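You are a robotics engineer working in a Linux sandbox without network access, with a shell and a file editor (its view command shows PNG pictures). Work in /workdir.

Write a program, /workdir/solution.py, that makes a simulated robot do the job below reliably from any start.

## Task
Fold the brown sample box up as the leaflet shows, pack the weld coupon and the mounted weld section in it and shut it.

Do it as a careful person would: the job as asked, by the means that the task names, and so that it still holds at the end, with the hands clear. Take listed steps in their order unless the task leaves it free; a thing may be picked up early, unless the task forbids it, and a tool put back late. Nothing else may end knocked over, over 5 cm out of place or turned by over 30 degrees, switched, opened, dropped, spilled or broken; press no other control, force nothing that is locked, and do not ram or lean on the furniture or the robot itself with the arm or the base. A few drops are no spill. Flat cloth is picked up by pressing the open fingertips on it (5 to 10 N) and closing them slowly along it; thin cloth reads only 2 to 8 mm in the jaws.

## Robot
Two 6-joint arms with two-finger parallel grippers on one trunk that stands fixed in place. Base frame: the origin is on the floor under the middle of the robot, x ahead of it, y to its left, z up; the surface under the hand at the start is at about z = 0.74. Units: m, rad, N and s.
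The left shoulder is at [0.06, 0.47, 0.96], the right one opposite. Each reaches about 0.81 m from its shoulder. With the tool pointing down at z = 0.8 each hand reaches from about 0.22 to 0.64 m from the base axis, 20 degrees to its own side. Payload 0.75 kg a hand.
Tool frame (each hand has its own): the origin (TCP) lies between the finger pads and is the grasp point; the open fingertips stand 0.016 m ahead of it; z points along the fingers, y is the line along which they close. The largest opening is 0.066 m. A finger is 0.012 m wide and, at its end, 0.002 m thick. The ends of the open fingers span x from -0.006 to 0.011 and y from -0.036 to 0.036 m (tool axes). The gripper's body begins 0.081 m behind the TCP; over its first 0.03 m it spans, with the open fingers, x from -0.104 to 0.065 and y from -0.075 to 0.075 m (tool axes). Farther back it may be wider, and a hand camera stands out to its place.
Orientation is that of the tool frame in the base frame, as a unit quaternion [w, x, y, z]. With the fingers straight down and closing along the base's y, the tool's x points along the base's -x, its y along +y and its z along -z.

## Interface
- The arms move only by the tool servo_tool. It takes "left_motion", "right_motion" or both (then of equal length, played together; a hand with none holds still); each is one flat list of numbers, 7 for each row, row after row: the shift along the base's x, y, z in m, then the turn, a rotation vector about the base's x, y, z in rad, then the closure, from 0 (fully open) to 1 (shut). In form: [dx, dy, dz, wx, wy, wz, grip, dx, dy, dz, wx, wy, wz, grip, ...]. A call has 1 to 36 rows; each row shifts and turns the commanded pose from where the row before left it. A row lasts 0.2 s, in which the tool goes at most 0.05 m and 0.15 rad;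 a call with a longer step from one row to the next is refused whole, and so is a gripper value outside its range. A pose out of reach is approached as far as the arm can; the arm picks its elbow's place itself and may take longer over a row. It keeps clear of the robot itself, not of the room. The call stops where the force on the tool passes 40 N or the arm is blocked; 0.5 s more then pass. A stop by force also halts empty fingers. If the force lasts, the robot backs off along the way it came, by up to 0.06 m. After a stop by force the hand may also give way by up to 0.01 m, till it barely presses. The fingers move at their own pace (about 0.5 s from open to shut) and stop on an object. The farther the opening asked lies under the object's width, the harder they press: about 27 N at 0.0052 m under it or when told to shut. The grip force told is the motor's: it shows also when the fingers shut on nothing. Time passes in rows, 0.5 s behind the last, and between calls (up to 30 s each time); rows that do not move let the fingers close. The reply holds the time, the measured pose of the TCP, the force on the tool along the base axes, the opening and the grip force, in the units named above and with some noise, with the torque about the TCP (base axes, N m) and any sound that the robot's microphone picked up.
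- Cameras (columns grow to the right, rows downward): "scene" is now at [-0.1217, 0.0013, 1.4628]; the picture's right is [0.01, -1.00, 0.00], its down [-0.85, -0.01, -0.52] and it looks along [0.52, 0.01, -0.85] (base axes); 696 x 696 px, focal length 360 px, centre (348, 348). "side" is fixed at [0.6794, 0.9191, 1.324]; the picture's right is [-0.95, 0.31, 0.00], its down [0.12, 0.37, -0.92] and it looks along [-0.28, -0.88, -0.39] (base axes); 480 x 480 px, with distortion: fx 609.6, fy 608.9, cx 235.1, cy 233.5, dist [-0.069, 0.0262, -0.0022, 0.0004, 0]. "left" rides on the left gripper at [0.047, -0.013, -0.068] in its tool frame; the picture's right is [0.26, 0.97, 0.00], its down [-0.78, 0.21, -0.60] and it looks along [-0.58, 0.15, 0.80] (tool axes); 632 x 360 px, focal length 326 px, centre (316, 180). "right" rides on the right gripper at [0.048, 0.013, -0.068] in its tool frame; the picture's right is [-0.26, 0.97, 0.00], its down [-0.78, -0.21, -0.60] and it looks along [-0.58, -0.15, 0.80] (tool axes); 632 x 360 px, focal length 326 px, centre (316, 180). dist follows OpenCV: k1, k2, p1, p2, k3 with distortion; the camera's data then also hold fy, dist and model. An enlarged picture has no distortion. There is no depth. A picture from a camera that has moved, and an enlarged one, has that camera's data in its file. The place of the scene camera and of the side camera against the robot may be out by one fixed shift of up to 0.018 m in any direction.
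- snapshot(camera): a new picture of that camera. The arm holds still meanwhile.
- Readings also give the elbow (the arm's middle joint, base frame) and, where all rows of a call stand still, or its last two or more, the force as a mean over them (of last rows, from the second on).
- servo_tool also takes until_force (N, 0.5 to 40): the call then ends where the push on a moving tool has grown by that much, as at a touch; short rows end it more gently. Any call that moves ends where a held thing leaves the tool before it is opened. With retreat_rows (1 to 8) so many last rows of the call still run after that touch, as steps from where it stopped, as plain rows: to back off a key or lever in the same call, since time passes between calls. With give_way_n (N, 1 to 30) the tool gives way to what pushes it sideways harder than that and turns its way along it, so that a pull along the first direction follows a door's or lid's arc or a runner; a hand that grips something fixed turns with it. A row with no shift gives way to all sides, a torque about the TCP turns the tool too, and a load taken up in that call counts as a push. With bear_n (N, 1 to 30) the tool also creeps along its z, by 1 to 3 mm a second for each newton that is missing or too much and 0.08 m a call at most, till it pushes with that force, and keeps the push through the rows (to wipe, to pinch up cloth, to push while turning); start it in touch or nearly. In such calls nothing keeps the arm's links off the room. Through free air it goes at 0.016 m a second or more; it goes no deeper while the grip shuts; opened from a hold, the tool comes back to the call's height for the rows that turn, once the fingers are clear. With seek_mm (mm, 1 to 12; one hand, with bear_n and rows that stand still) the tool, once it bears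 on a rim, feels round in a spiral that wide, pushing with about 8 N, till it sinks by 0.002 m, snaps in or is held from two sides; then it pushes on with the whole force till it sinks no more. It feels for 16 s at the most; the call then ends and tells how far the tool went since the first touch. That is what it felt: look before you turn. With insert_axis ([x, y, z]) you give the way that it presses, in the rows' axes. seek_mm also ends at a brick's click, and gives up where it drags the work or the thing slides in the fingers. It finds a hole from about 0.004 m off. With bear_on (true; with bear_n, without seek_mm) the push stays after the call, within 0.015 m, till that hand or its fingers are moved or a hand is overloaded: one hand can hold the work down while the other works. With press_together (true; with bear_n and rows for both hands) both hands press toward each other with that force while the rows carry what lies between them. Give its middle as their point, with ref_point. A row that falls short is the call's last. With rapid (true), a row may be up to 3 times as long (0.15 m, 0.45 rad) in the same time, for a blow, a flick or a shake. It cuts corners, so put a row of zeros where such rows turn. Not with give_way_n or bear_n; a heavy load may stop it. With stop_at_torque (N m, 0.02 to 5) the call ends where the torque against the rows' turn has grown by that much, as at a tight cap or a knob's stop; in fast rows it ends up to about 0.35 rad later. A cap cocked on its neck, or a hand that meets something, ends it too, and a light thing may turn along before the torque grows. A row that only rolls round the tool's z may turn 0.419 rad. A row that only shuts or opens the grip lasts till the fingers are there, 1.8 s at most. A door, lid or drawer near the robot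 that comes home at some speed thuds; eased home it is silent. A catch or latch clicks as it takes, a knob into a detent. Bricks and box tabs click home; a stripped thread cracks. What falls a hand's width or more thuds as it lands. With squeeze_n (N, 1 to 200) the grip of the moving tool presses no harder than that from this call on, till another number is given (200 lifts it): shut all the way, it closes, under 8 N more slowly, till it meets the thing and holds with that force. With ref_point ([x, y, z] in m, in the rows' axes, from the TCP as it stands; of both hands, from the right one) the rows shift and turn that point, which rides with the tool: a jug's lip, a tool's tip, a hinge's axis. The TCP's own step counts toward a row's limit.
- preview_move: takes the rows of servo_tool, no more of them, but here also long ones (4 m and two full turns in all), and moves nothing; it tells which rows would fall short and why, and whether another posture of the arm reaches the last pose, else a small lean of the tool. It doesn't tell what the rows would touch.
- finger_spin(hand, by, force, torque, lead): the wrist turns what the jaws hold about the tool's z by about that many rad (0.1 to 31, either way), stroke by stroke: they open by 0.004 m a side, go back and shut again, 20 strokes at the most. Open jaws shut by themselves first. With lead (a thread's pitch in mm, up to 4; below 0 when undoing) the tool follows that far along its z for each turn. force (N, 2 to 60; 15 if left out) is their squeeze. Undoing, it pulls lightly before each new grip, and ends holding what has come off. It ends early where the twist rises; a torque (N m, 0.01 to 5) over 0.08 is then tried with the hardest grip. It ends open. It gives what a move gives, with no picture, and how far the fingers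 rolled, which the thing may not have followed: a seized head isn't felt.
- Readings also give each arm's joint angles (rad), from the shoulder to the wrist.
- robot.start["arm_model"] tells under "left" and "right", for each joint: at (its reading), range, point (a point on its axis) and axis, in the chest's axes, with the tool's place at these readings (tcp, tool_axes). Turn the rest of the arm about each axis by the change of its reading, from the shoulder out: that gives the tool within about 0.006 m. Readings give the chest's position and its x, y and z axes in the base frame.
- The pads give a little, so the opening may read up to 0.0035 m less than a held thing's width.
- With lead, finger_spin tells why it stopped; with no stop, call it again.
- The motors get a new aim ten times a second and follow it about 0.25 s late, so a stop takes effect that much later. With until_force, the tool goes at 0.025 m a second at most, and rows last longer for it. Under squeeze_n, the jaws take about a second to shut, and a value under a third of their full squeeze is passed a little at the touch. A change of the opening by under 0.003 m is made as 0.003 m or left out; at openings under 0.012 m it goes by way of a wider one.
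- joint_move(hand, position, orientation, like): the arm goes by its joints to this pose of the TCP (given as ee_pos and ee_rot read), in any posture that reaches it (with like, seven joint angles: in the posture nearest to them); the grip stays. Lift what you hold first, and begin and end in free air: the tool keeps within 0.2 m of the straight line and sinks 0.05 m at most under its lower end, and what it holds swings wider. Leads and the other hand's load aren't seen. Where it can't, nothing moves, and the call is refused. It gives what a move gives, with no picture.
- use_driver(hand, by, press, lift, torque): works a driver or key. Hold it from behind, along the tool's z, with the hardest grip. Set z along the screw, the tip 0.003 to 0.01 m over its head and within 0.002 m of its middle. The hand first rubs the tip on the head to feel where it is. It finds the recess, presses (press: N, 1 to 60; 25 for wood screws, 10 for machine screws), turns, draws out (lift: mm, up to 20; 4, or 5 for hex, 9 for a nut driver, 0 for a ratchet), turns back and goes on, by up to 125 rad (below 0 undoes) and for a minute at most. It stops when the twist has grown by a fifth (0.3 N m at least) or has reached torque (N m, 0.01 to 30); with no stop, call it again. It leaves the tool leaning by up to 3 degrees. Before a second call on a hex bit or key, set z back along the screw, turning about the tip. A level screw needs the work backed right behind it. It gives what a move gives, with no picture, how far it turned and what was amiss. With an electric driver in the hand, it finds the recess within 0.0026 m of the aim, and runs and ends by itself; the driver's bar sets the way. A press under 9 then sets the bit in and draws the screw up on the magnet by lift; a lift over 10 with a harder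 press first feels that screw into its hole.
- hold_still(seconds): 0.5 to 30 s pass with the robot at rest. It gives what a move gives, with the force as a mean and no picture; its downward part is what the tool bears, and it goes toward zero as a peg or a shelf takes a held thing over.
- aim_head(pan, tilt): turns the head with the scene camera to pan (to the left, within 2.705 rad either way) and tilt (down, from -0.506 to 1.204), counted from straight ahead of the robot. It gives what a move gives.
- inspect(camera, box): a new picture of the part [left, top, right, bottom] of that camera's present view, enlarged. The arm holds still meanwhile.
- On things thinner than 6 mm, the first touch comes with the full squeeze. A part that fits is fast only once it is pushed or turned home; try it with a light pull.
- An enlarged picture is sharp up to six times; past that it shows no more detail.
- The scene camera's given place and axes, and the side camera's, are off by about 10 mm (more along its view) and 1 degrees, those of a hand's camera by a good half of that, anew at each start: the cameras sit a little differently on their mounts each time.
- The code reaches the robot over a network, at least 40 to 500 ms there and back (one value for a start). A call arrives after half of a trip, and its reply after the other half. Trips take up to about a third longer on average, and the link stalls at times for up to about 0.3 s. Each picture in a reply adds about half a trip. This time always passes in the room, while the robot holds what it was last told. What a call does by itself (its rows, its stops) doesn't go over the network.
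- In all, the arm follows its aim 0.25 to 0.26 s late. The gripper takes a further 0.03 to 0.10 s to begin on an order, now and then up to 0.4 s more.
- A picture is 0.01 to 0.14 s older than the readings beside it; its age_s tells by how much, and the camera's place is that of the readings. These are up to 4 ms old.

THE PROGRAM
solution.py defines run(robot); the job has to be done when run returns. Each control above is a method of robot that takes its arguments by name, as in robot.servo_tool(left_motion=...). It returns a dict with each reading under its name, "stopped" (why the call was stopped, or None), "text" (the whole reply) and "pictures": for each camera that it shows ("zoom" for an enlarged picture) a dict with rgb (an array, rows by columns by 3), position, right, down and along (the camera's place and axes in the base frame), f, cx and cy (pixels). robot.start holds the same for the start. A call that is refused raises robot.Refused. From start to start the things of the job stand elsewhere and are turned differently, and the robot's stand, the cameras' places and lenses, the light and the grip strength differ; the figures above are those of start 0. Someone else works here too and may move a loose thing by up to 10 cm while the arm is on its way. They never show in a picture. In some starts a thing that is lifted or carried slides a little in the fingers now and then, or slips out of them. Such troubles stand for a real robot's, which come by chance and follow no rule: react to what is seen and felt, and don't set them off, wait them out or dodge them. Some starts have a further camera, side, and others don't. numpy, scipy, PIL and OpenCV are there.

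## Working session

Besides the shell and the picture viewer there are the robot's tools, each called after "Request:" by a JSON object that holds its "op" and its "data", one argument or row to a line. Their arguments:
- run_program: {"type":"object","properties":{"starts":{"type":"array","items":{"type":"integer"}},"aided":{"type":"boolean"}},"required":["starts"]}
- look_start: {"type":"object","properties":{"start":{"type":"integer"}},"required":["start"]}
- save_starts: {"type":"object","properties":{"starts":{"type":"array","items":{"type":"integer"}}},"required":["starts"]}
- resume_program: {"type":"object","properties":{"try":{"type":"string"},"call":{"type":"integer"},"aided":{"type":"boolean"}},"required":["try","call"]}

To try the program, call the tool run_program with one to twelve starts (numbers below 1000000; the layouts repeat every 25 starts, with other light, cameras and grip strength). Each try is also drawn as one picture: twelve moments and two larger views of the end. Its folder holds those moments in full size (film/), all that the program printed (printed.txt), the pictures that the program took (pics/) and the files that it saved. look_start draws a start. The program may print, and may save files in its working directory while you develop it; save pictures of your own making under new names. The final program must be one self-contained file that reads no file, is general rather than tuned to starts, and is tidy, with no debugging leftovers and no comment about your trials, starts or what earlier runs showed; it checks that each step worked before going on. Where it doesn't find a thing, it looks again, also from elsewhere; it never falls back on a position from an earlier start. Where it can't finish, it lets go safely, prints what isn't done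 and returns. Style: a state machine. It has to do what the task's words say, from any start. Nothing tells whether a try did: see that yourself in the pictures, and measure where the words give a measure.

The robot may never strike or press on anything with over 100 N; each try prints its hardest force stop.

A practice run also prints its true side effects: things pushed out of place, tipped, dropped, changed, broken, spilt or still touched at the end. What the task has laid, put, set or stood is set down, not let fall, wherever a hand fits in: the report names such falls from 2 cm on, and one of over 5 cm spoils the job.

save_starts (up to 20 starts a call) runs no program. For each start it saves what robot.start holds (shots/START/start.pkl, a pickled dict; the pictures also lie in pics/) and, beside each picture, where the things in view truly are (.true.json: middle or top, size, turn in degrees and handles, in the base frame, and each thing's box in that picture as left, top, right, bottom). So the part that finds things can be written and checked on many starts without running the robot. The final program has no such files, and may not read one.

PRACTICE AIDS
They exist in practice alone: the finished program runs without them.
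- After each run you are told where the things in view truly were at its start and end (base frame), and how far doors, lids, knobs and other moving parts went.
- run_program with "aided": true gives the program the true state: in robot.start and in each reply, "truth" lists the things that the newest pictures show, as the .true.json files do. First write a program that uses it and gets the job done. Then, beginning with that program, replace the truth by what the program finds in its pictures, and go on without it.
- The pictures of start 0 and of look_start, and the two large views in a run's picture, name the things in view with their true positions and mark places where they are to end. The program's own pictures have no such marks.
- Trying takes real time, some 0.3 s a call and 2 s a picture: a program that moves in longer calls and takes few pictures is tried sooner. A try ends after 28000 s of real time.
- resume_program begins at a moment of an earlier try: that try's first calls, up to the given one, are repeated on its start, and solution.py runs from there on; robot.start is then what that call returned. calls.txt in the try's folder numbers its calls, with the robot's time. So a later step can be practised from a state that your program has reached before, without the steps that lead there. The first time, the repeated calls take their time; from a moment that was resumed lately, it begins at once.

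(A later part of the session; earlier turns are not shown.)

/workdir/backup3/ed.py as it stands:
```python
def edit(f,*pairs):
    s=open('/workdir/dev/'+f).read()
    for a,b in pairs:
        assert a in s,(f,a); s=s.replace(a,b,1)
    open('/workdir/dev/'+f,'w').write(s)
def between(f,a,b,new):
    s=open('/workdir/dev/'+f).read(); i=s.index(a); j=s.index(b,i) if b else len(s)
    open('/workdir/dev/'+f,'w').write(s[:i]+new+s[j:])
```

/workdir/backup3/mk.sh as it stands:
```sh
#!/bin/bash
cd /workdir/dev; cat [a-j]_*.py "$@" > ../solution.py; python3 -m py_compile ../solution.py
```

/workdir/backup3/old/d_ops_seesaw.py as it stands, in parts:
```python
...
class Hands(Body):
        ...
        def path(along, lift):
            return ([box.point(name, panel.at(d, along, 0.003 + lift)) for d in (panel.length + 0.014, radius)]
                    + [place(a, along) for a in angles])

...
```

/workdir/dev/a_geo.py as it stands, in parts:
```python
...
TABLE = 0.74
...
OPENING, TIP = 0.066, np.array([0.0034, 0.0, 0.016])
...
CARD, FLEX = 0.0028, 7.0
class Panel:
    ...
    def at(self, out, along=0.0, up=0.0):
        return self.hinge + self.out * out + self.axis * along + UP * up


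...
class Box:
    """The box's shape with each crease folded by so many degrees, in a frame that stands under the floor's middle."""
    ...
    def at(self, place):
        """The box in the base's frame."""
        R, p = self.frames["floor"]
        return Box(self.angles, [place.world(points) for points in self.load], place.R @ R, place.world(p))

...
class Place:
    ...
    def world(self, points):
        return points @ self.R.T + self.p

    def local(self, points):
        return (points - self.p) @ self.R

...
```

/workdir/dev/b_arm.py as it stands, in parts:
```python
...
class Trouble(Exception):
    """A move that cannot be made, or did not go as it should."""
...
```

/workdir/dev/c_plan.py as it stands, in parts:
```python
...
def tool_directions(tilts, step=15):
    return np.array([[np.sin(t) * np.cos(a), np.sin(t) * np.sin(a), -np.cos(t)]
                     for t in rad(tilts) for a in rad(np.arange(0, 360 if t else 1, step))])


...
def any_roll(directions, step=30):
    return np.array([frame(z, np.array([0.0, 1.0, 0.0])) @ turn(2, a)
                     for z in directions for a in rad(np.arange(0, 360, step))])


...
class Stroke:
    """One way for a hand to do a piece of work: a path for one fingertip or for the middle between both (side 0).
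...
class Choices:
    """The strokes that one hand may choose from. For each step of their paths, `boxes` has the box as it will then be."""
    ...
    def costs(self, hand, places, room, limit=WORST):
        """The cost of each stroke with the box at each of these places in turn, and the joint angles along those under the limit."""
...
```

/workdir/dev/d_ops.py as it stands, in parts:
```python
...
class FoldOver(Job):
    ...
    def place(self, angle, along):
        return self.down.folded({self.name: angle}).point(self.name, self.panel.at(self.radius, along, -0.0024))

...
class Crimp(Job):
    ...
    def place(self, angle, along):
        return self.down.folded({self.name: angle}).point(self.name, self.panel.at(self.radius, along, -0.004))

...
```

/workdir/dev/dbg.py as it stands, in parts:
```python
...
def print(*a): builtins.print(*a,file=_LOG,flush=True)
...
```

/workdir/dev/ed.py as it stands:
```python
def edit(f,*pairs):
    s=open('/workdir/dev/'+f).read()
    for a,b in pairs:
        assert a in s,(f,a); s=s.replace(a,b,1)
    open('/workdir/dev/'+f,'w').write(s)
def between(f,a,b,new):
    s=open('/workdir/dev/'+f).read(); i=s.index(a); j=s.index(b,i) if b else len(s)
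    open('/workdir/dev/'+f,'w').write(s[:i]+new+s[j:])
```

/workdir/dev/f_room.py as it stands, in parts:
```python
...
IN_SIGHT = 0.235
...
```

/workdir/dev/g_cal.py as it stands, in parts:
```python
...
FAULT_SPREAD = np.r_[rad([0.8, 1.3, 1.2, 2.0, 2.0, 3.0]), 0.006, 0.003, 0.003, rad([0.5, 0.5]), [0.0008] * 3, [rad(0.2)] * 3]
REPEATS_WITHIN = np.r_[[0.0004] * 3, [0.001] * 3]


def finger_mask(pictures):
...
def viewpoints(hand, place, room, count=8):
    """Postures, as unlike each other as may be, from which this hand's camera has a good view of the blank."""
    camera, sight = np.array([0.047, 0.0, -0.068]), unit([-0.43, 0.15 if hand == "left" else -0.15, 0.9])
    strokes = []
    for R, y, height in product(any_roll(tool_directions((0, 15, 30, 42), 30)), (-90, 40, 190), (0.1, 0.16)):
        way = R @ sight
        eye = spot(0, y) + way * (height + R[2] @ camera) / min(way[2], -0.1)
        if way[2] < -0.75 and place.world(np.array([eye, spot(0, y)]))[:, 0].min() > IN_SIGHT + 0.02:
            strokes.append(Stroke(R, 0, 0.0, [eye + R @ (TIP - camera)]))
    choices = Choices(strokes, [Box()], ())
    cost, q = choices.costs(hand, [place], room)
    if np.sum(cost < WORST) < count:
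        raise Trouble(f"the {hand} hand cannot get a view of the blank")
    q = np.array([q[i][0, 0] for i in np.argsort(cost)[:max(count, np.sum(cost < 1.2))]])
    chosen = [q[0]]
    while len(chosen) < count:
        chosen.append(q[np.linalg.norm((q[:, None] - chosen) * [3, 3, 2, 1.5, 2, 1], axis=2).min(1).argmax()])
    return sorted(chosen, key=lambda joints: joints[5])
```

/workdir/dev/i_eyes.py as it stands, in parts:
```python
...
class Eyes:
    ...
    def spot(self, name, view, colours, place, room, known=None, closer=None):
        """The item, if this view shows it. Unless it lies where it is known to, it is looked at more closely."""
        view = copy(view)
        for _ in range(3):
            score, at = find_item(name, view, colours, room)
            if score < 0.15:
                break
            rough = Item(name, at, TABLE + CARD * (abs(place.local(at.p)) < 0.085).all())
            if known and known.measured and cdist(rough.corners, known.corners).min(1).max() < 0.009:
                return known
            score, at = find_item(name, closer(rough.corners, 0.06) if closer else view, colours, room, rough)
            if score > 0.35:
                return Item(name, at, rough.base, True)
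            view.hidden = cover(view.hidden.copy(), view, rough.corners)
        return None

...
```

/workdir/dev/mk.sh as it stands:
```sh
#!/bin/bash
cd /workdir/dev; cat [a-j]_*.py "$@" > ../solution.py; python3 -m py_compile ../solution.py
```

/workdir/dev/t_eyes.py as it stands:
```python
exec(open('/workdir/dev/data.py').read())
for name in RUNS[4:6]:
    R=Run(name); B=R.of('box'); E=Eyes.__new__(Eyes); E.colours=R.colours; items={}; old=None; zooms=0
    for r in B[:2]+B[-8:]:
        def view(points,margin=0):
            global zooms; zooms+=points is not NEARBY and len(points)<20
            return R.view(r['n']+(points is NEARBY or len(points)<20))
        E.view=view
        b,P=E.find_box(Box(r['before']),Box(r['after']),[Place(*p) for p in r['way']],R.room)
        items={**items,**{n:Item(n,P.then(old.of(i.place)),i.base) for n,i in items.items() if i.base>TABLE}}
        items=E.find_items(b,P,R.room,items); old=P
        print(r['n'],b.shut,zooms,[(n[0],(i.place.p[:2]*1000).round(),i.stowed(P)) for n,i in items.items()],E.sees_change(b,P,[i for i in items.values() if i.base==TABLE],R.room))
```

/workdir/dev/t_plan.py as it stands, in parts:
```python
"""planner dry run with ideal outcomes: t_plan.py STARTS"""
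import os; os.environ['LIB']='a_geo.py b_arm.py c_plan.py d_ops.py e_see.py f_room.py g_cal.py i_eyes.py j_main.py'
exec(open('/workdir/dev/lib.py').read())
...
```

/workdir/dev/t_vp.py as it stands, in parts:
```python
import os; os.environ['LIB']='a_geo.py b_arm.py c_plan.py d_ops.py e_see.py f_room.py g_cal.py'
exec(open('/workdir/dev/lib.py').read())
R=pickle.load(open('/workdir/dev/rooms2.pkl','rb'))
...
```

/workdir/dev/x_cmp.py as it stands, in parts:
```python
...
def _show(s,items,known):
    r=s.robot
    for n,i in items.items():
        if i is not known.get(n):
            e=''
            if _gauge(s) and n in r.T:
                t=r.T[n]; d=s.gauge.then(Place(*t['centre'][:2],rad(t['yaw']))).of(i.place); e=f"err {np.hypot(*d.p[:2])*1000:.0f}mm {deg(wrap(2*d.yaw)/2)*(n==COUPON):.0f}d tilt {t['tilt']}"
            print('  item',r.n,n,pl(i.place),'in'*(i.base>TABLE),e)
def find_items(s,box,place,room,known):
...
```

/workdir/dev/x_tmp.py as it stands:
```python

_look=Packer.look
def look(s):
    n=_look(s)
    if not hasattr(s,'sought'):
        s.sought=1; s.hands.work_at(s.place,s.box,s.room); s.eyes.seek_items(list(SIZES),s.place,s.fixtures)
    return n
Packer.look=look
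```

```bash
cd /workdir/dev; python3 - <<'EOF'
from ed import *
between('g_cal.py','    for R, y, height in product(any_roll','    chosen = [q[0]]','''    for R, (x, y), height in product(any_roll(tool_directions((0, 15, 30, 42, 55), 30)), LOOKED_AT, (0.1, 0.16)):
        way = R @ sight
        eye = spot(x, y) + way * (height + R[2] @ camera) / min(way[2], -0.1)
        if way[2] < -0.66 and place.world(np.array([eye, spot(x, y)]))[:, 0].min() > IN_SIGHT + 0.02:
            awkward = x != 0 or way[2] > -0.75 or R[2, 2] > -0.7
            strokes.append(Stroke(R, 0, 0.0, [eye + R @ (TIP - camera)], 1.2 * awkward))
    cost, q = Choices(strokes, [Box()], ()).costs(hand, [place], room, 4)
    if np.sum(cost < 4) < count:
        raise Trouble(f"the {hand} hand cannot get a view of the blank")
    q = np.array([q[i][0, 0] for i in np.argsort(cost)[:max(min(60, np.sum(cost < 4)), np.sum(cost < 1.2))]])
''')
edit('g_cal.py',('REPEATS_WITHIN = np.r_[[0.0004] * 3, [0.001] * 3]\n','REPEATS_WITHIN = np.r_[[0.0004] * 3, [0.001] * 3]\nLOOKED_AT = ((0, -90), (0, 40), (0, 190), (-60, -110), (60, -110))\n'))
edit('x_cmp.py',("'in'*(i.base>TABLE)","'in'*bool(i.base>TABLE)"))
edit('i_eyes.py',("TABLE + CARD * (abs(place.local(at.p)) < 0.085).all())","TABLE + CARD * all(abs(place.local(at.p)) < 0.085))"))
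EOF
time python3 t_vp.py 0 9 17 20 5
```

```text
0 [ 432. -221.] 137 left sd [12 10 17 44 11 87] strain 0.0 err 1.0 1.2 right sd [ 28  25  32  49  23 119] strain 1.0 err 1.0 1.3
0 [ 432. -251.] 137 left sd [12 10 15 41 11 88] strain 0.0 err 1.0 1.2 right sd [ 31  29  40  46  25 121] strain 0.8 err 0.9 1.2
9 [ 362. -177.] 164 left sd [ 7 17 25 31 20 91] strain 1.1 err 1.2 1.7 right sd [ 38  32  43  45  26 115] strain 1.1 err 0.8 1.1
9 [ 362. -207.] 164 left sd [  8  12  18  31  16 113] strain 0.9 err 1.1 1.5 right sd [ 28  25  36  46  24 107] strain 1.0 err 0.9 1.2
17 [ 345. -150.] 157 left sd [ 13  10  18  38  17 116] strain 0.8 err 0.9 1.2 right sd [ 21  32  40  57  31 103] strain 1.2 err 0.9 1.1
17 [ 345. -180.] 157 left sd [ 10  12  19  30  19 117] strain 0.9 err 1.2 1.5 right sd [ 33  34  44  45  22 124] strain 1.1 err 0.9 1.1
20 [ 378. -140.] 128 left sd [ 11  10  15  31  18 110] strain 1.1 err 0.9 1.4 right sd [ 17  27  39  35  27 119] strain 1.1 err 0.9 1.3
20 [ 378. -170.] 128 left sd [ 11   8  12  33  14 106] strain 0.8 err 1.0 1.3 right sd [ 20  23  35  40  23 105] strain 0.6 err 0.8 1.1
5 [414.   3.] 164 left sd [ 16  18  29  32  24 124] strain 1.0 err 0.9 1.2 right sd [ 17  17  33  38  31 105] strain 1.1 err 0.8 1.1
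5 [414. -27.] 164 left sd [ 16  17  27  36  18 100] strain 0.6 err 0.8 1.1 right sd [ 19  25  35  56  27 111] strain 0.8 err 0.8 1.0
real	0m9.838s
user	0m9.782s
sys	0m0.052s
```

```bash
cd /workdir/dev; cat d_ops.py
```

```text
# ---------------------------------------------------------------- the moves that the jobs are made of

VERTICAL = np.diag([0.0, 0.0, 1.0])
CREASE = 1.4


class Hands(Body):
    def __init__(self, robot):
        super().__init__(robot)
        self.room, self.obstacle = Room(), np.zeros((1, 3))

    def work_at(self, place, box, room):
        for arm in self.arms.values():
            arm.work = place
        self.room, self.obstacle = room, np.vstack([place.world(box.cloud()), *(thing.points for thing in room.things)])

    def clearance(self, hand, steps, grip):
        gap, points = np.inf, hand_points(grip)
        for q in steps:
            p, R = forward(hand, q)[:2]
            gap = min(gap, self.room.gap(points @ R.T + p), self.room.gap(forearm(hand, q)) - 0.04,
                      hand_gap(grip, (self.obstacle - p) @ R), (points @ R[2]).min() + p[2] - TABLE)
        return gap

    def travel(self, goals):
        """Takes the arms to these joint angles and grips, arching the shoulder as far as is needed to pass over things."""
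        ways = {}
        for hand, (goal, grip) in goals.items():
            arm = self.arms[hand]
            start = inverse(hand, *arm.goal)
            routes = []
            for arch in (0, 0.15, 0.3, 0.45):
                up = np.array([0, -arch, 0, 0, 0, 0])
                route = [start + (goal - start) * share + up for share in (0.1, 0.9) if arch] + [goal]
                routes.append((min(0.04, self.clearance(hand, joint_steps([start, *route])[1:-1:2], grip)) - 0.01 * arch, route))
                if routes[-1][0] > 0.03:
                    break
            ways[hand] = arm.joint_way(max(routes, key=lambda r: r[0])[1], grip)
        self.move(ways)

    def ferry(self, hand, stroke):
        """Carries a held item to above where this stroke begins, as low over the table and the box as may be."""
        arm = self.arms[hand]
        way = [dict(to=arm.aim, R=arm.work.R.T @ arm.goal[1]),
               *arm.joint_way([inverse(hand, arm.work.world(stroke.tcps[0] + UP * 0.04), arm.work.R @ stroke.R)], arm.grip)]
        obstacle, heights = arm.work.local(self.obstacle), []
        for w in way:
            near = np.linalg.norm(obstacle[:, :2] - w["to"][:2], axis=1) < 0.06
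            w["to"][2] = obstacle[near, 2].max(initial=TABLE + 0.006) + 0.02
            while w["to"][2] < TABLE + 0.2 and hand_gap(0.4, (obstacle - w["to"]) @ w["R"] + arm.point) < 0.008:
                w["to"][2] += 0.01
            heights.append(w["to"][2])
        for k, w in enumerate(way):
            w["to"][2], w["step"] = max(heights[max(0, k - 1):k + 2]), 0.025
        self.move({hand: way}, holding=True)

    def home(self, *hands):
        hands = hands or HANDS
        self.travel({hand: (HOME[hand], self.arms[hand].grip) for hand in hands})
        astray = [hand for hand in hands if np.linalg.norm(self.arms[hand].error) > 0.004]
        if astray:
            self.move({hand: self.arms[hand].joint_way([HOME[hand] - 0.06, HOME[hand]], self.arms[hand].grip) + [{}]
                       for hand in astray})
            for hand in astray:
                self.arms[hand].register()

    def hover(self, strokes):
        goals = {}
        for hand, k in strokes.items():
            arm = self.arms[hand]
            arm.point = k.point
            goals[hand] = inverse(hand, arm.work.world(k.tcps[0] + UP * HOVER), arm.work.R @ k.R), k.grip
        self.travel(goals)

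    def let_go(self, *hands, by=UP * 0.02):
        for hand in hands:
            self.arms[hand].anchor()
            self.arms[hand].bias = np.zeros(6)
        self.move({hand: [dict(push=np.zeros(3), rows=2, heading=unit(by)), dict(to=self.arms[hand].aim + by, step=0.01)]
                   for hand in hands})

    def leave(self, *hands):
        aims = {hand: self.arms[hand].aim for hand in hands}
        self.move({hand: [dict(to=aim + UP * max(0, TABLE + HOVER + 0.02 - aim[2]))] for hand, aim in aims.items()})
        self.home(*hands)

    def free(self):
        """Opens both hands, wherever they are, and takes them home."""
        for arm in self.arms.values():
            arm.restart()
        self.move({hand: [dict(grip=min(arm.grip, 0.5), rows=3)] for hand, arm in self.arms.items()})
        self.leave(*HANDS)

    def touch(self, spots):
        """Lowers the fingertips till they rest on what lies at these places."""
        self.move({hand: [dict(to=at + UP * 0.03), dict(to=at + UP * 0.008, step=0.011)] for hand, at in spots.items()})
        self.settle(*spots, within=0.0015, tries=1)
        sinking = dict(spots)
        for depth in np.arange(-0.002, 0.018, 0.003):
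            before = {hand: self.arms[hand].tip[2] for hand in sinking}
            self.move({hand: [dict(to=at - UP * depth, step=0.004, heading=-UP)] for hand, at in sinking.items()})
            sinking = {hand: at for hand, at in sinking.items()
                       if depth < 0 or self.arms[hand].error[2] < 0.002 or before[hand] - self.arms[hand].tip[2] > 0.001}
            if not sinking:
                break
        for hand in spots:
            self.arms[hand].anchor(VERTICAL)

    def press(self, hand, at, force):
        self.touch({hand: at})
        self.move({hand: [dict(push=-min(force, 18) * UP, rows=3, heading=-UP)]})
        if force > 18:
            self.move({hand: [dict(push=-np.clip(force + 19 - self.arms[hand].force[2], 12, force) * UP, rows=2)]})

    def pinch(self, hand, at):
        self.move({hand: [dict(to=at, step=0.03)]})
        self.settle(hand, within=0.002, tries=1)
        self.move({hand: [dict(grip=1.0, rows=3)]})

    def meet_edge(self, hand, way, force):
        """Slides a fingertip lightly along the table till it pushes on an edge with this force."""
        arm, hold = self.arms[hand], self.arms[other(hand)].push
        start = arm.tip
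        self.move({hand: [dict(push=-UP, heading=UP, rows=2)]})
        for share in (0.15, 0.3, 0.5, 0.75, 1, 1, 1, 1):
            gone = (arm.tip - start) @ way
            self.move({hand: [dict(to=start + way * (gone + 0.0015), heading=way, rows=2, push=force * share * way - UP)],
                       other(hand): [dict(push=hold - 0.5 * force * share * way, rows=2)]})
            if (arm.tip - start) @ way > 0.02:
                break
            if share == 1 and (arm.tip - start) @ way - gone < 0.0007:
                return
        raise Trouble("the fingertip found no edge")

    def sweep(self, hand, waypoint, angles, hold, back):
        """Carries a fingertip round a crease, holds it there so that the crease sets, and goes back."""
        arm = self.arms[hand]
        for a, b in zip(angles, angles[1:]):
            self.move({hand: [waypoint(x, 1) for x in ((a + b) / 2, b)]})
            arm.correct(0.7)
        self.settle(hand)
        self.wait(hold)
        arm.bias = arm.bias * 0.5
        self.move({hand: [waypoint(x, 0.8 - k / 5) for k, x in enumerate(np.linspace(angles[-1], back, 6)[1:])]})


# ---------------------------------------------------------------- the jobs

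PRESSING = any_roll(tool_directions((0, 15, 30, 42), 30))


def pressing(routes, boxes, touched=("floor", "lid", "back wall"), orientations=PRESSING):
    """Choices that bring the shut fingertips along one of these routes, each a list of places and a cost."""
    return Choices((Stroke(R, 0, 1.0, path + lift, cost + 1.5 * (1 + R[2, 2]))
                    for R in orientations for lift in [UP * overhang(R, 0, 1.0)] for path, cost in routes), boxes, touched)


def lifting_orientations(out):
    """Orientations in which one finger's inner face looks at an edge, leaning back from it a little."""
    for lean in (12, 20, 30):
        c, s = np.cos(rad(lean)), np.sin(rad(lean))
        face, down = UP * s - out * c, -UP * c - out * s
        for skew in (0, 14, -14, 28, -28):
            for side in (-1, 1):
                yield frame(rot(face * rad(skew)) @ down, -side * face), side, ((lean - 14) / 18) ** 2 + (skew / 28) ** 2


def ramp_orientations(axis, inward, least):
    """Orientations in which one open finger's inner face is a ramp under an edge that runs along this axis."""
    for z in tool_directions((22, 28, 35, 42, 50)):
        face = unit(np.cross(z, axis))
        face = face * np.sign(face[2])
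        lean = deg(np.arcsin(face[2]))
        if z @ inward > 0 and least <= lean <= 62:
            for side in (-1, 1):
                yield frame(z, -side * face), side, lean, max(0, (least + 20 - lean) / 16) ** 2 + 0.8 * (z @ axis) ** 2


class Slide(Job):
    """Moves the box over the table, along a way that is known to be clear."""

    name, STEPS = "move the box", 40

    def standing(self, room, place):
        return 0

    def leg(self, room, way):
        """The plan for as much of the way as can be done in one go."""
        for count in range(min(len(way), self.STEPS + 1), 1, -1):
            self.way = way[:count]
            plan = self.plan(room, *(way[k] for k in np.unique(np.linspace(0, count - 1, 4).astype(int))),
                             limit=4.5 if count > 4 else WORST)
            if plan.hand:
                return plan
        return Plan()


class Drag(Slide):
    """Slides the box under the fingertips of both hands. These slip round on the card, so they turn farther than the box is to."""

    FORCE, SLIP, STEPS = 5.0, 1.3, 6

    def __init__(self, box):
        spots = {"floor": [(0, -40), (0, 40)], "inner wall": [(0, -158)], "front wall": [(0, -106)], "back wall": [(0, 106)],
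                 "lid": [(0, 200)], "right side": [(115, 0)], "left side": [(-115, 0)]}
        lying = [name for name in spots if box.frame(name)[0][2, 2] > 0.998]
        choices = pressing([(np.array([spot(*xy)]), 0) for name in lying for xy in spots[name]], [box], (*lying, "wall top"),
                           any_roll(tool_directions((0, 20, 38), 45), 45))
        super().__init__(box, choices, choices)
        self.together += crowding(np.linalg.norm(choices.paths - choices.paths[:, 0], axis=-1) - 0.12, 0.2)

    def perform(self, hands, hand, worker, holder):
        strokes, start = {hand: worker, other(hand): holder}, self.way[0]
        hands.touch({h: k.path[0] for h, k in strokes.items()})
        hands.move({h: [dict(rows=5)] for h in HANDS}, bear_n=self.FORCE)
        steps = [start.of(place) for place in self.way]
        pivot = np.mean([k.path[0] for k in strokes.values()], 0)
        ways = {h: [] for h in HANDS}
        for h in HANDS:
            tips = [step.world(pivot) + turn(2, self.SLIP * wrap(step.yaw)) @ (hands.arms[h].aim - pivot) for step in steps]
            ways[h] = [dict(to=to, R=step.R @ strokes[h].R, rows=4, push=4 * (to - last) / (np.linalg.norm(to - last) + 0.003))
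                       for step, to, last in zip(steps[1:], tips[1:], tips)] + [dict(rows=3)]
        hands.move(ways, bear_n=self.FORCE)
        for arm in hands.arms.values():
            arm.restart()
        hands.let_go(*HANDS, by=UP * 0.03)


class Carry(Slide):
    """Pinches a standing wall and slides the box by it."""

    GRIP = 0.4

    def __init__(self, box, walls):
        strokes = []
        for name in walls:
            normal = box.frame(name)[0][:, 2]
            for along in (-0.04, 0, 0.04):
                at = box.point(name, PANELS[name].at(0.028, along, 0.0034 * (name == "front wall")))
                for skew in (0, 15, -15, 30, -30):
                    z = rot(normal * rad(skew)) @ -(box.frame(name)[0] @ PANELS[name].out)
                    strokes += [Stroke(frame(z, side * normal), 0, self.GRIP, [at], (skew / 30) ** 2) for side in (-1, 1)]
        super().__init__(box, Choices(strokes, [box], (*walls, "wall top", "inner wall")))

    def perform(self, hands, hand, worker, holder):
        hands.pinch(hand, worker.path[0])
        steps = [self.way[0].of(place) for place in self.way]
        hands.move({hand: [dict(to=step.world(worker.path[0]) + UP * 0.002, R=step.R @ worker.R, step=0.02) for step in steps]}, holding=True)
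        hands.settle(hand, within=0.003, tries=1)
        hands.move({hand: [dict(grip=self.GRIP, rows=2)]})


def sliding(box, room, way):
    """The job that takes the box farthest along this way, and its plan."""
    walls = [name for name in ("left side", "right side") if 60 < box.angles[name] < 112] + ["front wall"] * box.rolled
    if walls:
        job = Carry(box, walls)
        plan = job.leg(room, way)
        if plan.hand:
            return job, plan
    job = Drag(box)
    return job, job.leg(room, way)


class RaiseLid(Job):
    """Lifts the flap's edge by friction, so that the lid's crease sets a little folded and the box can rock on it."""

    name, TOP, FORCE = "lid", 58, 8.0

    def __init__(self, box):
        flap = PANELS["flap"]
        self.out, self.radius = flap.out, flap.length + PANELS["lid"].length
        self.angles = np.linspace(max(0, box.angles["lid"]), self.TOP, 15)
        boxes = [box.folded({"lid": a}) for a in self.angles[::7]]
        edges = {along: np.array([b.point("flap", flap.at(flap.length, along)) for b in boxes]) for along in (-0.04, 0, 0.04)}
        workers = (Stroke(R, side, 0.0, edge + UP * (overhang(R, side, 0) - CARD / 2), cost + (along / 0.08) ** 2)
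                   for R, side, cost in lifting_orientations(self.out) for along, edge in edges.items())
        routes = [(np.array([spot(x, 103)]), abs(x) / 80) for x in (-45, 0, 45)]
        super().__init__(box.folded({"lid": 20}), Choices(workers, boxes, ("flap",)), pressing(routes, boxes[-1:]))

    def perform(self, hands, hand, worker, holder):
        arm, out = hands.arms[hand], self.out
        hands.press(other(hand), holder.path[0], 20)
        spokes = np.outer(np.cos(rad(self.angles)), out) + np.outer(np.sin(rad(self.angles)), UP)
        height, start = spokes[0][2] * self.radius, worker.path[0] + out * 0.008
        if height < 0.012:
            hands.touch({hand: start - UP * height})
        else:
            hands.move({hand: [dict(to=start - UP * 0.01, step=0.02)]})
        hands.meet_edge(hand, -spokes[0], self.FORCE)
        hinge = arm.tip - spokes[0] * self.radius
        hands.move({hand: [dict(to=hinge + r * self.radius, push=-self.FORCE * r) for r in spokes[1:]]})
        hands.wait(3)
        hands.move({hand: [dict(push=np.zeros(3), rows=3, heading=out)], other(hand): [dict(push=-20 * UP, rows=3)]})
        hands.let_go(hand, by=out * 0.05 + UP * 0.02)
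        hands.let_go(other(hand))


class FoldOver(Job):
    """Rocks the box on its raised lid to get a finger under a flat panel, then folds that panel up and over."""

    def __init__(self, box, name, top, hold=8):
        self.name, self.top, self.hold = name, top, hold
        panel = self.panel = PANELS[name]
        self.on_lid, lid = panel.parent == "lid", box.angles["lid"] + box.angles["back wall"]
        whole_front = name == "front wall"
        length = 0.0997 if whole_front else panel.length
        self.radius, self.down = length - 0.013, box.rocked(lid) if self.on_lid else box
< truncated lines 311-409 >
...0)]
        boxes = [box, *rising, *(rising[-1].folded({"wall top": top, "inner wall": 14}) for top in (65, 92))]
        front = ("front wall", "wall top", "inner wall", "right front ear", "left front ear")
        super().__init__(box.folded(dict.fromkeys((*front, "right side", "left side"), 90)),
                         Choices(workers, boxes, front), pressing(routes, boxes[-2:-1]))

    def perform(self, hands, hand, worker, holder):
        arm, helper, x = hands.arms[hand], other(hand), worker.path[0][0] / MM
        hands.press(helper, holder.path[0], 22)
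        hands.sounds = ""
        hands.move({hand: [dict(to=worker.path[0], step=0.025)]})
        hands.settle(hand, within=0.002, tries=1)
        hands.move({hand: [dict(to=to, push=np.array([0, 3.0, 0]), rows=2) for to in worker.path[1:4]]})
        for y, z, gap, inward, down in self.ROLL:
            grip = 1 - gap * MM / OPENING
            to = spot(x, y, z) + worker.R @ (arm.point - fingertip(worker.side, grip))
            hands.move({hand: [dict(to=to, grip=grip, push=np.array([0.0, inward, -down]), rows=3)]})
            arm.correct(0.5)
        if arm.error[2] > 0.012:
            raise Trouble("the inner wall does not go down behind the ears")
        arm.point, arm.bias, low = TIP, np.zeros(6), spot(x, -78, 6)
        hands.move({hand: [dict(to=low + [0, 0.007, 0], grip=0.55, push=-9 * UP, rows=6)], helper: [dict(push=-16 * UP, rows=2)]})
        if arm.error[2] > 0:
            hands.move({hand: [dict(push=-18 * UP, rows=3)]})
        hands.move({hand: [dict(push=np.zeros(3), heading=UP, rows=2), dict(to=low, grip=1.0, rows=5)]})
        for back in (-6, -9, -11, -11):
            for lean in (13, back):
                hands.move({hand: [dict(R=turn(0, rad(lean)) @ frame(worker.R[:, 2] * [1, 0, 1], worker.R[:, 1] * [0, 1, 0]), rows=4)]})
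            if "click" in hands.sounds:
                break
        hands.move({hand: [dict(grip=0.7, rows=6), dict(grip=0.1, rows=3)]})
        hands.let_go(*HANDS)

    def give_up(self, hands, plan):
        hands.move({plan.hand: [dict(grip=0.0, rows=3)]})
        hands.let_go(plan.hand, by=UP * 0.07)
        hands.let_go(other(plan.hand))


class Crimp(Job):
    """Pushes a panel that already stands farther over, so that it springs back less."""

    def __init__(self, box, name, top, hold=8):
        self.name, self.hold, panel = name, hold, PANELS[name]
        self.panel, self.radius = panel, panel.length - 0.013
        self.down = box.rocked(box.angles["lid"] + box.angles["back wall"]) if panel.parent == "lid" else box
        self.angles = np.linspace(box.angles[name], top, 5)
        boxes = [self.down.folded({name: a}) for a in (self.angles[0], *self.angles)]
        workers = []
        for along in panel.rim + np.array([0, -0.18, 0.18]) * panel.width:
            arc, cost = [self.place(a, along) for a in self.angles], ((along - panel.rim) / 0.06) ** 2
            workers += [Stroke(R, 0, 1.0, [arc[0] + panel.out * 0.022, *arc], cost + 3 * (0.6 + R[:, 2] @ panel.out) ** 2, along=along)
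                        for R in PRESSING if R[:, 2] @ panel.out < -0.2]
        routes = [(np.array([b.point(panel.parent, at) for b in (box, self.down)]), ((a - 0.015) / 0.07) ** 2 + (k / 0.07) ** 2)
                  for a in (0.015, -0.03) for k in (-0.035, 0, 0.035)
                  for at in [PANELS[panel.parent].corners.mean(0) + UP * CARD / 2 + panel.out * a + panel.axis * k]]
        touched = (name, *(n for n, p in PANELS.items() if p.parent == name))
        super().__init__(box.creased(name, top), Choices(workers, boxes, touched), pressing(routes, [box, boxes[-1]]))

    def place(self, angle, along):
        return self.down.folded({self.name: angle}).point(self.name, self.panel.at(self.radius, along, -0.004))

    def perform(self, hands, hand, worker, holder):
        helper, out = other(hand), self.panel.out
        hands.move({helper: [dict(to=holder.path[0] + UP * 0.012)]})
        hands.press(helper, holder.path[1], 26)
        hands.move({hand: [dict(to=worker.path[0], step=0.03)]})
        hands.settle(hand, within=0.002, tries=1)

        def waypoint(angle, load):
            force = load * CREASE * self.panel.width / self.radius * min(1, (angle - self.angles[0]) / 40)
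            return dict(to=self.place(angle, worker.along), push=force * (UP * np.cos(rad(angle)) - out * np.sin(rad(angle))), rows=2)

        hands.sweep(hand, waypoint, self.angles, self.hold, self.angles[-1] * 0.55)
        hands.let_go(hand, by=out * 0.02)
        hands.let_go(helper, by=holder.path[0] - holder.path[1] + UP * 0.015)


class CreaseBack(Job):
    """Pins the back wall to the table and tips the tray up by one side, which folds the back wall's crease."""

    name, GRIP, TOP = "back wall", 0.4, 55

    def __init__(self, box):
        angles = np.r_[0, np.linspace(0, self.TOP, 6), 0.4 * self.TOP]
        boxes = [box] + [box.tipped(a) for a in angles[1:]]
        self.turns = turn(0, -rad(angles))
        workers = []
        for name, y, first, swing in product(("left side", "right side"), (-0.04, -0.02), (40, 30, 20), (self.TOP, 40)):
            side, R = PANELS[name], box.frame(name)[0]
            path = [b.point(name, side.at(0.026) + [0, y, 0]) for b in boxes]
            leans = turn(0, rad(first - angles * swing / self.TOP))
            workers += [Stroke(leans @ frame(-R @ side.out, k * R[:, 2]), 0, [self.GRIP] + [1.0] * 6 + [self.GRIP], path,
                               (y + 0.04) * 8 + (self.TOP - swing) / 30) for k in (-1, 1)]
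        routes = [(np.array([spot(x, 116)]), (x / 40) ** 2) for x in (-15, 0, 15)]
        super().__init__(box.folded({"back wall": 21}), Choices(workers, boxes, ("left side", "right side")),
                         pressing(routes, [boxes[-2]]), ((slice(0, -2), [0]),))

    def perform(self, hands, hand, worker, holder):
        hands.press(other(hand), holder.path[0], 20)
        hands.pinch(hand, worker.path[0])
        way = [dict(to=to, R=R, step=0.015, push=2.5 * T[:, 2]) for to, R, T in zip(worker.path, worker.turns, self.turns)]
        hands.move({hand: way[2:-1]}, holding=True)
        hands.wait(8)
        hands.move({hand: [*way[-3:3:-1], dict(way[-1], push=np.zeros(3))]}, holding=True)
        hands.let_go(other(hand), by=UP * 0.035)
        hands.move({hand: [dict(way[1], push=np.zeros(3)), dict(grip=self.GRIP, rows=2)],
                    other(hand): [dict(to=holder.path[0] + [0, -0.01, 0.08], rows=5)]})
        hands.let_go(hand)


class Shut(Job):
    """One open hand strokes the lid over and ends astride its crease; the other holds the front wall, then tucks the flap in."""

    STAGES = ((43, 40, 0.11), (43, 42, 0.046), (59, 43, 0.046), (74, 44, 0.046), (87, 46, 0.046), (90, 54, 0.046), (90, 70, 0.046))
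    name, ASTRIDE = "shut", (71, 81, 88)

    def __init__(self, box):
        now, lid, flap = (box.angles["back wall"], box.angles["lid"]), PANELS["lid"], PANELS["flap"]
        stages = [stage for stage in self.STAGES if sum(stage[:2]) > sum(now) + 8]
        boxes = [box, box] + [box.folded({"back wall": back, "lid": angle}) for back, angle, _ in stages]
        boxes += [box.folded({"back wall": 90, "lid": angle, "flap": box.angles["flap"] if angle < 75 else 92}) for angle in self.ASTRIDE]
        workers = []
        for R, along in product(any_roll(tool_directions((22, 30, 38)), 15), (-0.025, 0, 0.025)):
            side = np.sign(R[2, 1]) or 1
            behind = -side * OPENING * R[:, 1]
            if behind[1] > 0.046 and 0.028 < -behind[2] < 0.043 and R[1, 2] < -0.25:
                radii = [stage[2] for stage in stages] + [(behind[1] - 0.001) / np.sin(rad(angle)) for angle in self.ASTRIDE]
                edge = box.point("lid", lid.at(lid.length, along)) - UP * 0.03
                path = [edge + [0, 0.04, 0], edge + [0, 0.005, 0]]
                path += [b.point("lid", lid.at(r, along, -0.003)) for b, r in zip(boxes[2:], radii)]
                workers.append(Stroke(R, side, 0.0, path, (along / 0.05) ** 2 + (behind[0] / 0.03) ** 2))
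        ajar, half, shut = boxes[-3:]
        self.folds = np.linspace(box.angles["flap"], 108, 5)
        tuckers = []
        for x in (-0.03, 0, 0.03):
            arc = [ajar.folded({"flap": angle}).point("flap", flap.at(0.026, x, -0.003)) for angle in self.folds]
            path = [spot(x / MM, -58, 46), spot(x / MM, -135, 66), arc[0] + [0, -0.012, 0.022], *arc, spot(x / MM, arc[-1][1] / MM, 56),
                    spot(x / MM, -95, 62), half.point("lid", lid.at(0.14, x, -0.025)), shut.point("lid", lid.at(0.138, x, -0.002))]
            tuckers += [Stroke(R, 0, 1.0, path, (x / 0.06) ** 2 + 4 * (0.83 - R[1, 2]))
                        for R in any_roll(tool_directions((50, 56), 15)) if R[1, 2] > 0.7]
        super().__init__(box.folded({"back wall": 88, "lid": 93, "flap": 86}), Choices(workers, boxes, ("lid", "flap", "back wall"), True),
                         Choices(tuckers, [boxes[-5], boxes[-4], *[ajar] * 6, half, half, half, shut],
                                 ("front wall", "wall top", "inner wall", "flap", "lid")), ((slice(-6, -2), slice(0, -2)),))

    def perform(self, hands, hand, worker, holder):
        helper, forward = other(hand), np.array([0.0, -1.0, 0.0])
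        hands.press(helper, holder.path[0], 20)
        hands.move({hand: [dict(to=worker.path[0], step=0.03)]})
        hands.settle(hand, within=0.003, tries=1)
        for to in worker.path[1:-4]:
            hands.move({hand: [dict(to=to, step=0.015)]})
        hands.let_go(helper, by=0.008 * forward + UP * 0.016)
        hands.move({helper: [dict(to=holder.path[1], step=0.02)]})
        hands.move({hand: [dict(to=to, step=0.005, push=-3.5 * UP) for to in worker.path[-4:-2]]})
        hands.move({helper: [dict(to=holder.path[2] + 0.03 * forward, step=0.02), dict(to=holder.path[2], step=0.015)]})
        hands.settle(*HANDS, within=0.0015, tries=1)
        for to, load in zip(holder.path[3:8], (0, 1, 3, 5, 6)):
            hands.move({helper: [dict(to=to, rows=3, push=-load * forward)], hand: [dict(push=0.7 * load * forward - 3.5 * UP, rows=3)]})
        hands.move({helper: [dict(to=holder.path[8], rows=5)], hand: [dict(to=worker.path[-2], push=4 * forward - 8 * UP, rows=5)]})
        hands.move({helper: [dict(to=holder.path[9], push=np.zeros(3), rows=3)], hand: [dict(push=-8 * UP, rows=3)]})
        hands.move({helper: [dict(to=holder.path[10] + 0.03 * forward, step=0.02), dict(to=holder.path[10], step=0.02)]})
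        hands.move({helper: [dict(to=holder.path[11], step=0.008), dict(push=-15 * UP, rows=3)]})
        hands.wait(8)
        hands.let_go(hand, by=UP * 0.03 - 0.01 * forward)
        hands.let_go(helper)
        hands.wait(3)


class Transfer(Job):
    """Picks an item up and sets it down at one of these targets: places in the box's frame, each with a cost."""

    def __init__(self, box, item, targets, base):
        self.name, self.item, self.base = item.name, item, base
        self.grip, self.targets = 0.2 if item.round else 0.36, [place for place, _ in targets]
        turns = product(range(0, 360, 30), [0]) if item.round else product((0, 180), (0, 15, -15, 30, -30))
        self.grasps = [(turn(2, rad(yaw)) @ turn(1, rad(tilt)) @ frame(-UP, np.array([0.0, 1.0, 0.0])), turn(2, rad(skew)),
                        (tilt / 30) ** 2 + (skew / 20) ** 2) for yaw, skew in turns for tilt in (0, 15, -15, 30, -30, 40, -40)]
        super().__init__(box, Choices((Stroke(place.R @ R, 0, self.grip, [place.p + UP * (base + 0.006 + overhang(R, 0, 0))], cost)
                                       for R, *_ in self.grasps for place, cost in targets), [box], ("floor",)))

    def plan(self, room, place, limit=WORST):
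        best, source, picks, puts = Plan(), place.of(self.item.place), None, self.workers
        standing, room = self.standing(room, place) if self.base > TABLE else 0, self.room(room)
        for hand in HANDS if standing < limit else ():
            putting = puts.costs(hand, [place], room, limit - standing)[0].reshape(-1, len(self.targets)) + standing
            if putting.min() >= limit:
                continue
            picks = picks or Choices((Stroke(source.R @ skew @ R, 0, 0.0, [source.p + UP * (self.item.base + 0.006 + overhang(R, 0, 0))], cost)
                                      for R, skew, cost in self.grasps), [self.outcome], ("floor",))
            total = picks.costs(hand, [place], room)[0][:, None] + putting
            while total.min() < limit:
                i, k = np.unravel_index(total.argmin(), total.shape)
                j = i * len(self.targets) + k
                if not picks.checked[i]:
                    total[i] += picks.check_box(i)
                elif not puts.checked[j]:
                    total[i, k] += puts.check_box(j)
                else:
                    limit = total[i, k]
                    best = Plan(limit, hand, picks.strokes[i])
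                    best.worker.put, best.target = puts.strokes[j], Item(self.name, place.then(self.targets[k]), self.base)
        return best

    def room(self, room):
        return room.without(self.item.solid)

    def holds(self, arm):
        return arm.grip > 0.9 and arm.width > 0.012

    def perform(self, hands, hand, worker, holder):
        hands.move({hand: [dict(to=worker.path[0] + UP * 0.03), dict(to=worker.path[0] + UP * 0.004, step=0.012)]})
        hands.settle(hand, within=0.002, tries=2)
        hands.move({hand: [dict(to=worker.path[0], step=0.004), dict(grip=1.0, rows=5)]})
        if not self.holds(hands.arms[hand]):
            raise Trouble(f"the {self.name} is not in the jaws")
        self.set_down(hands, hand, worker.put)

    def set_down(self, hands, hand, stroke):
        hands.ferry(hand, stroke)
        hands.settle(hand, within=0.002, tries=1)
        hands.touch({hand: stroke.path[0]})
        if not self.holds(hands.arms[hand]):
            raise Trouble(f"the {self.name} slipped out of the jaws")
        hands.move({hand: [dict(grip=stroke.grip, rows=3)]})
        hands.let_go(hand)

    def give_up(self, hands, plan):
        if self.holds(hands.arms[plan.hand]):
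            self.set_down(hands, plan.hand, plan.worker)
        else:
            hands.let_go(plan.hand)


def packing(box, item):
    """Sets an item on one half of the box's floor, clear of where the flap and the wings come down and of what lies there already."""
    targets = []
    for yaw, x, y in product(rad(np.arange(0, 360, 30)), (-1, 1), (-1, 1)):
        half = Item(item.name, Place(0, 0, yaw)).corners.max(0) + 0.004 * item.round
        place = Place(x * (0.068 - half[0]), 0.006 + y * (0.05 - half[1]), yaw)
        if all(Item(item.name, place).solid.distance(points).min() > 0.008 for points in box.load):
            targets.append((place, 0.3 * (y < 0)))
    return Transfer(box, item, targets or [(Place(), 0)], TABLE + CARD)
```

```bash
cd /workdir/dev; ./mk.sh dbg.py x_cmp.py x_tmp.py; cd /tmp && python3 -c "
import sys; sys.path.insert(0,'/workdir'); import solution; print('ok')"; cd /workdir/dev; python3 t_eyes.py 2>&1 | tail -4
```

```text
ok
690 False 7 [('m', array([304., -73.]), np.True_), ('w', array([ 381., -104.]), np.True_)] False
702 False 9 [('m', array([307., -85.]), np.True_), ('w', array([391., -89.]), np.True_)] False
742 True 9 [('m', array([305., -93.]), np.True_), ('w', array([389., -96.]), np.True_)] False
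747 True 9 [('m', array([305., -93.]), np.True_), ('w', array([389., -96.]), np.True_)] False
```

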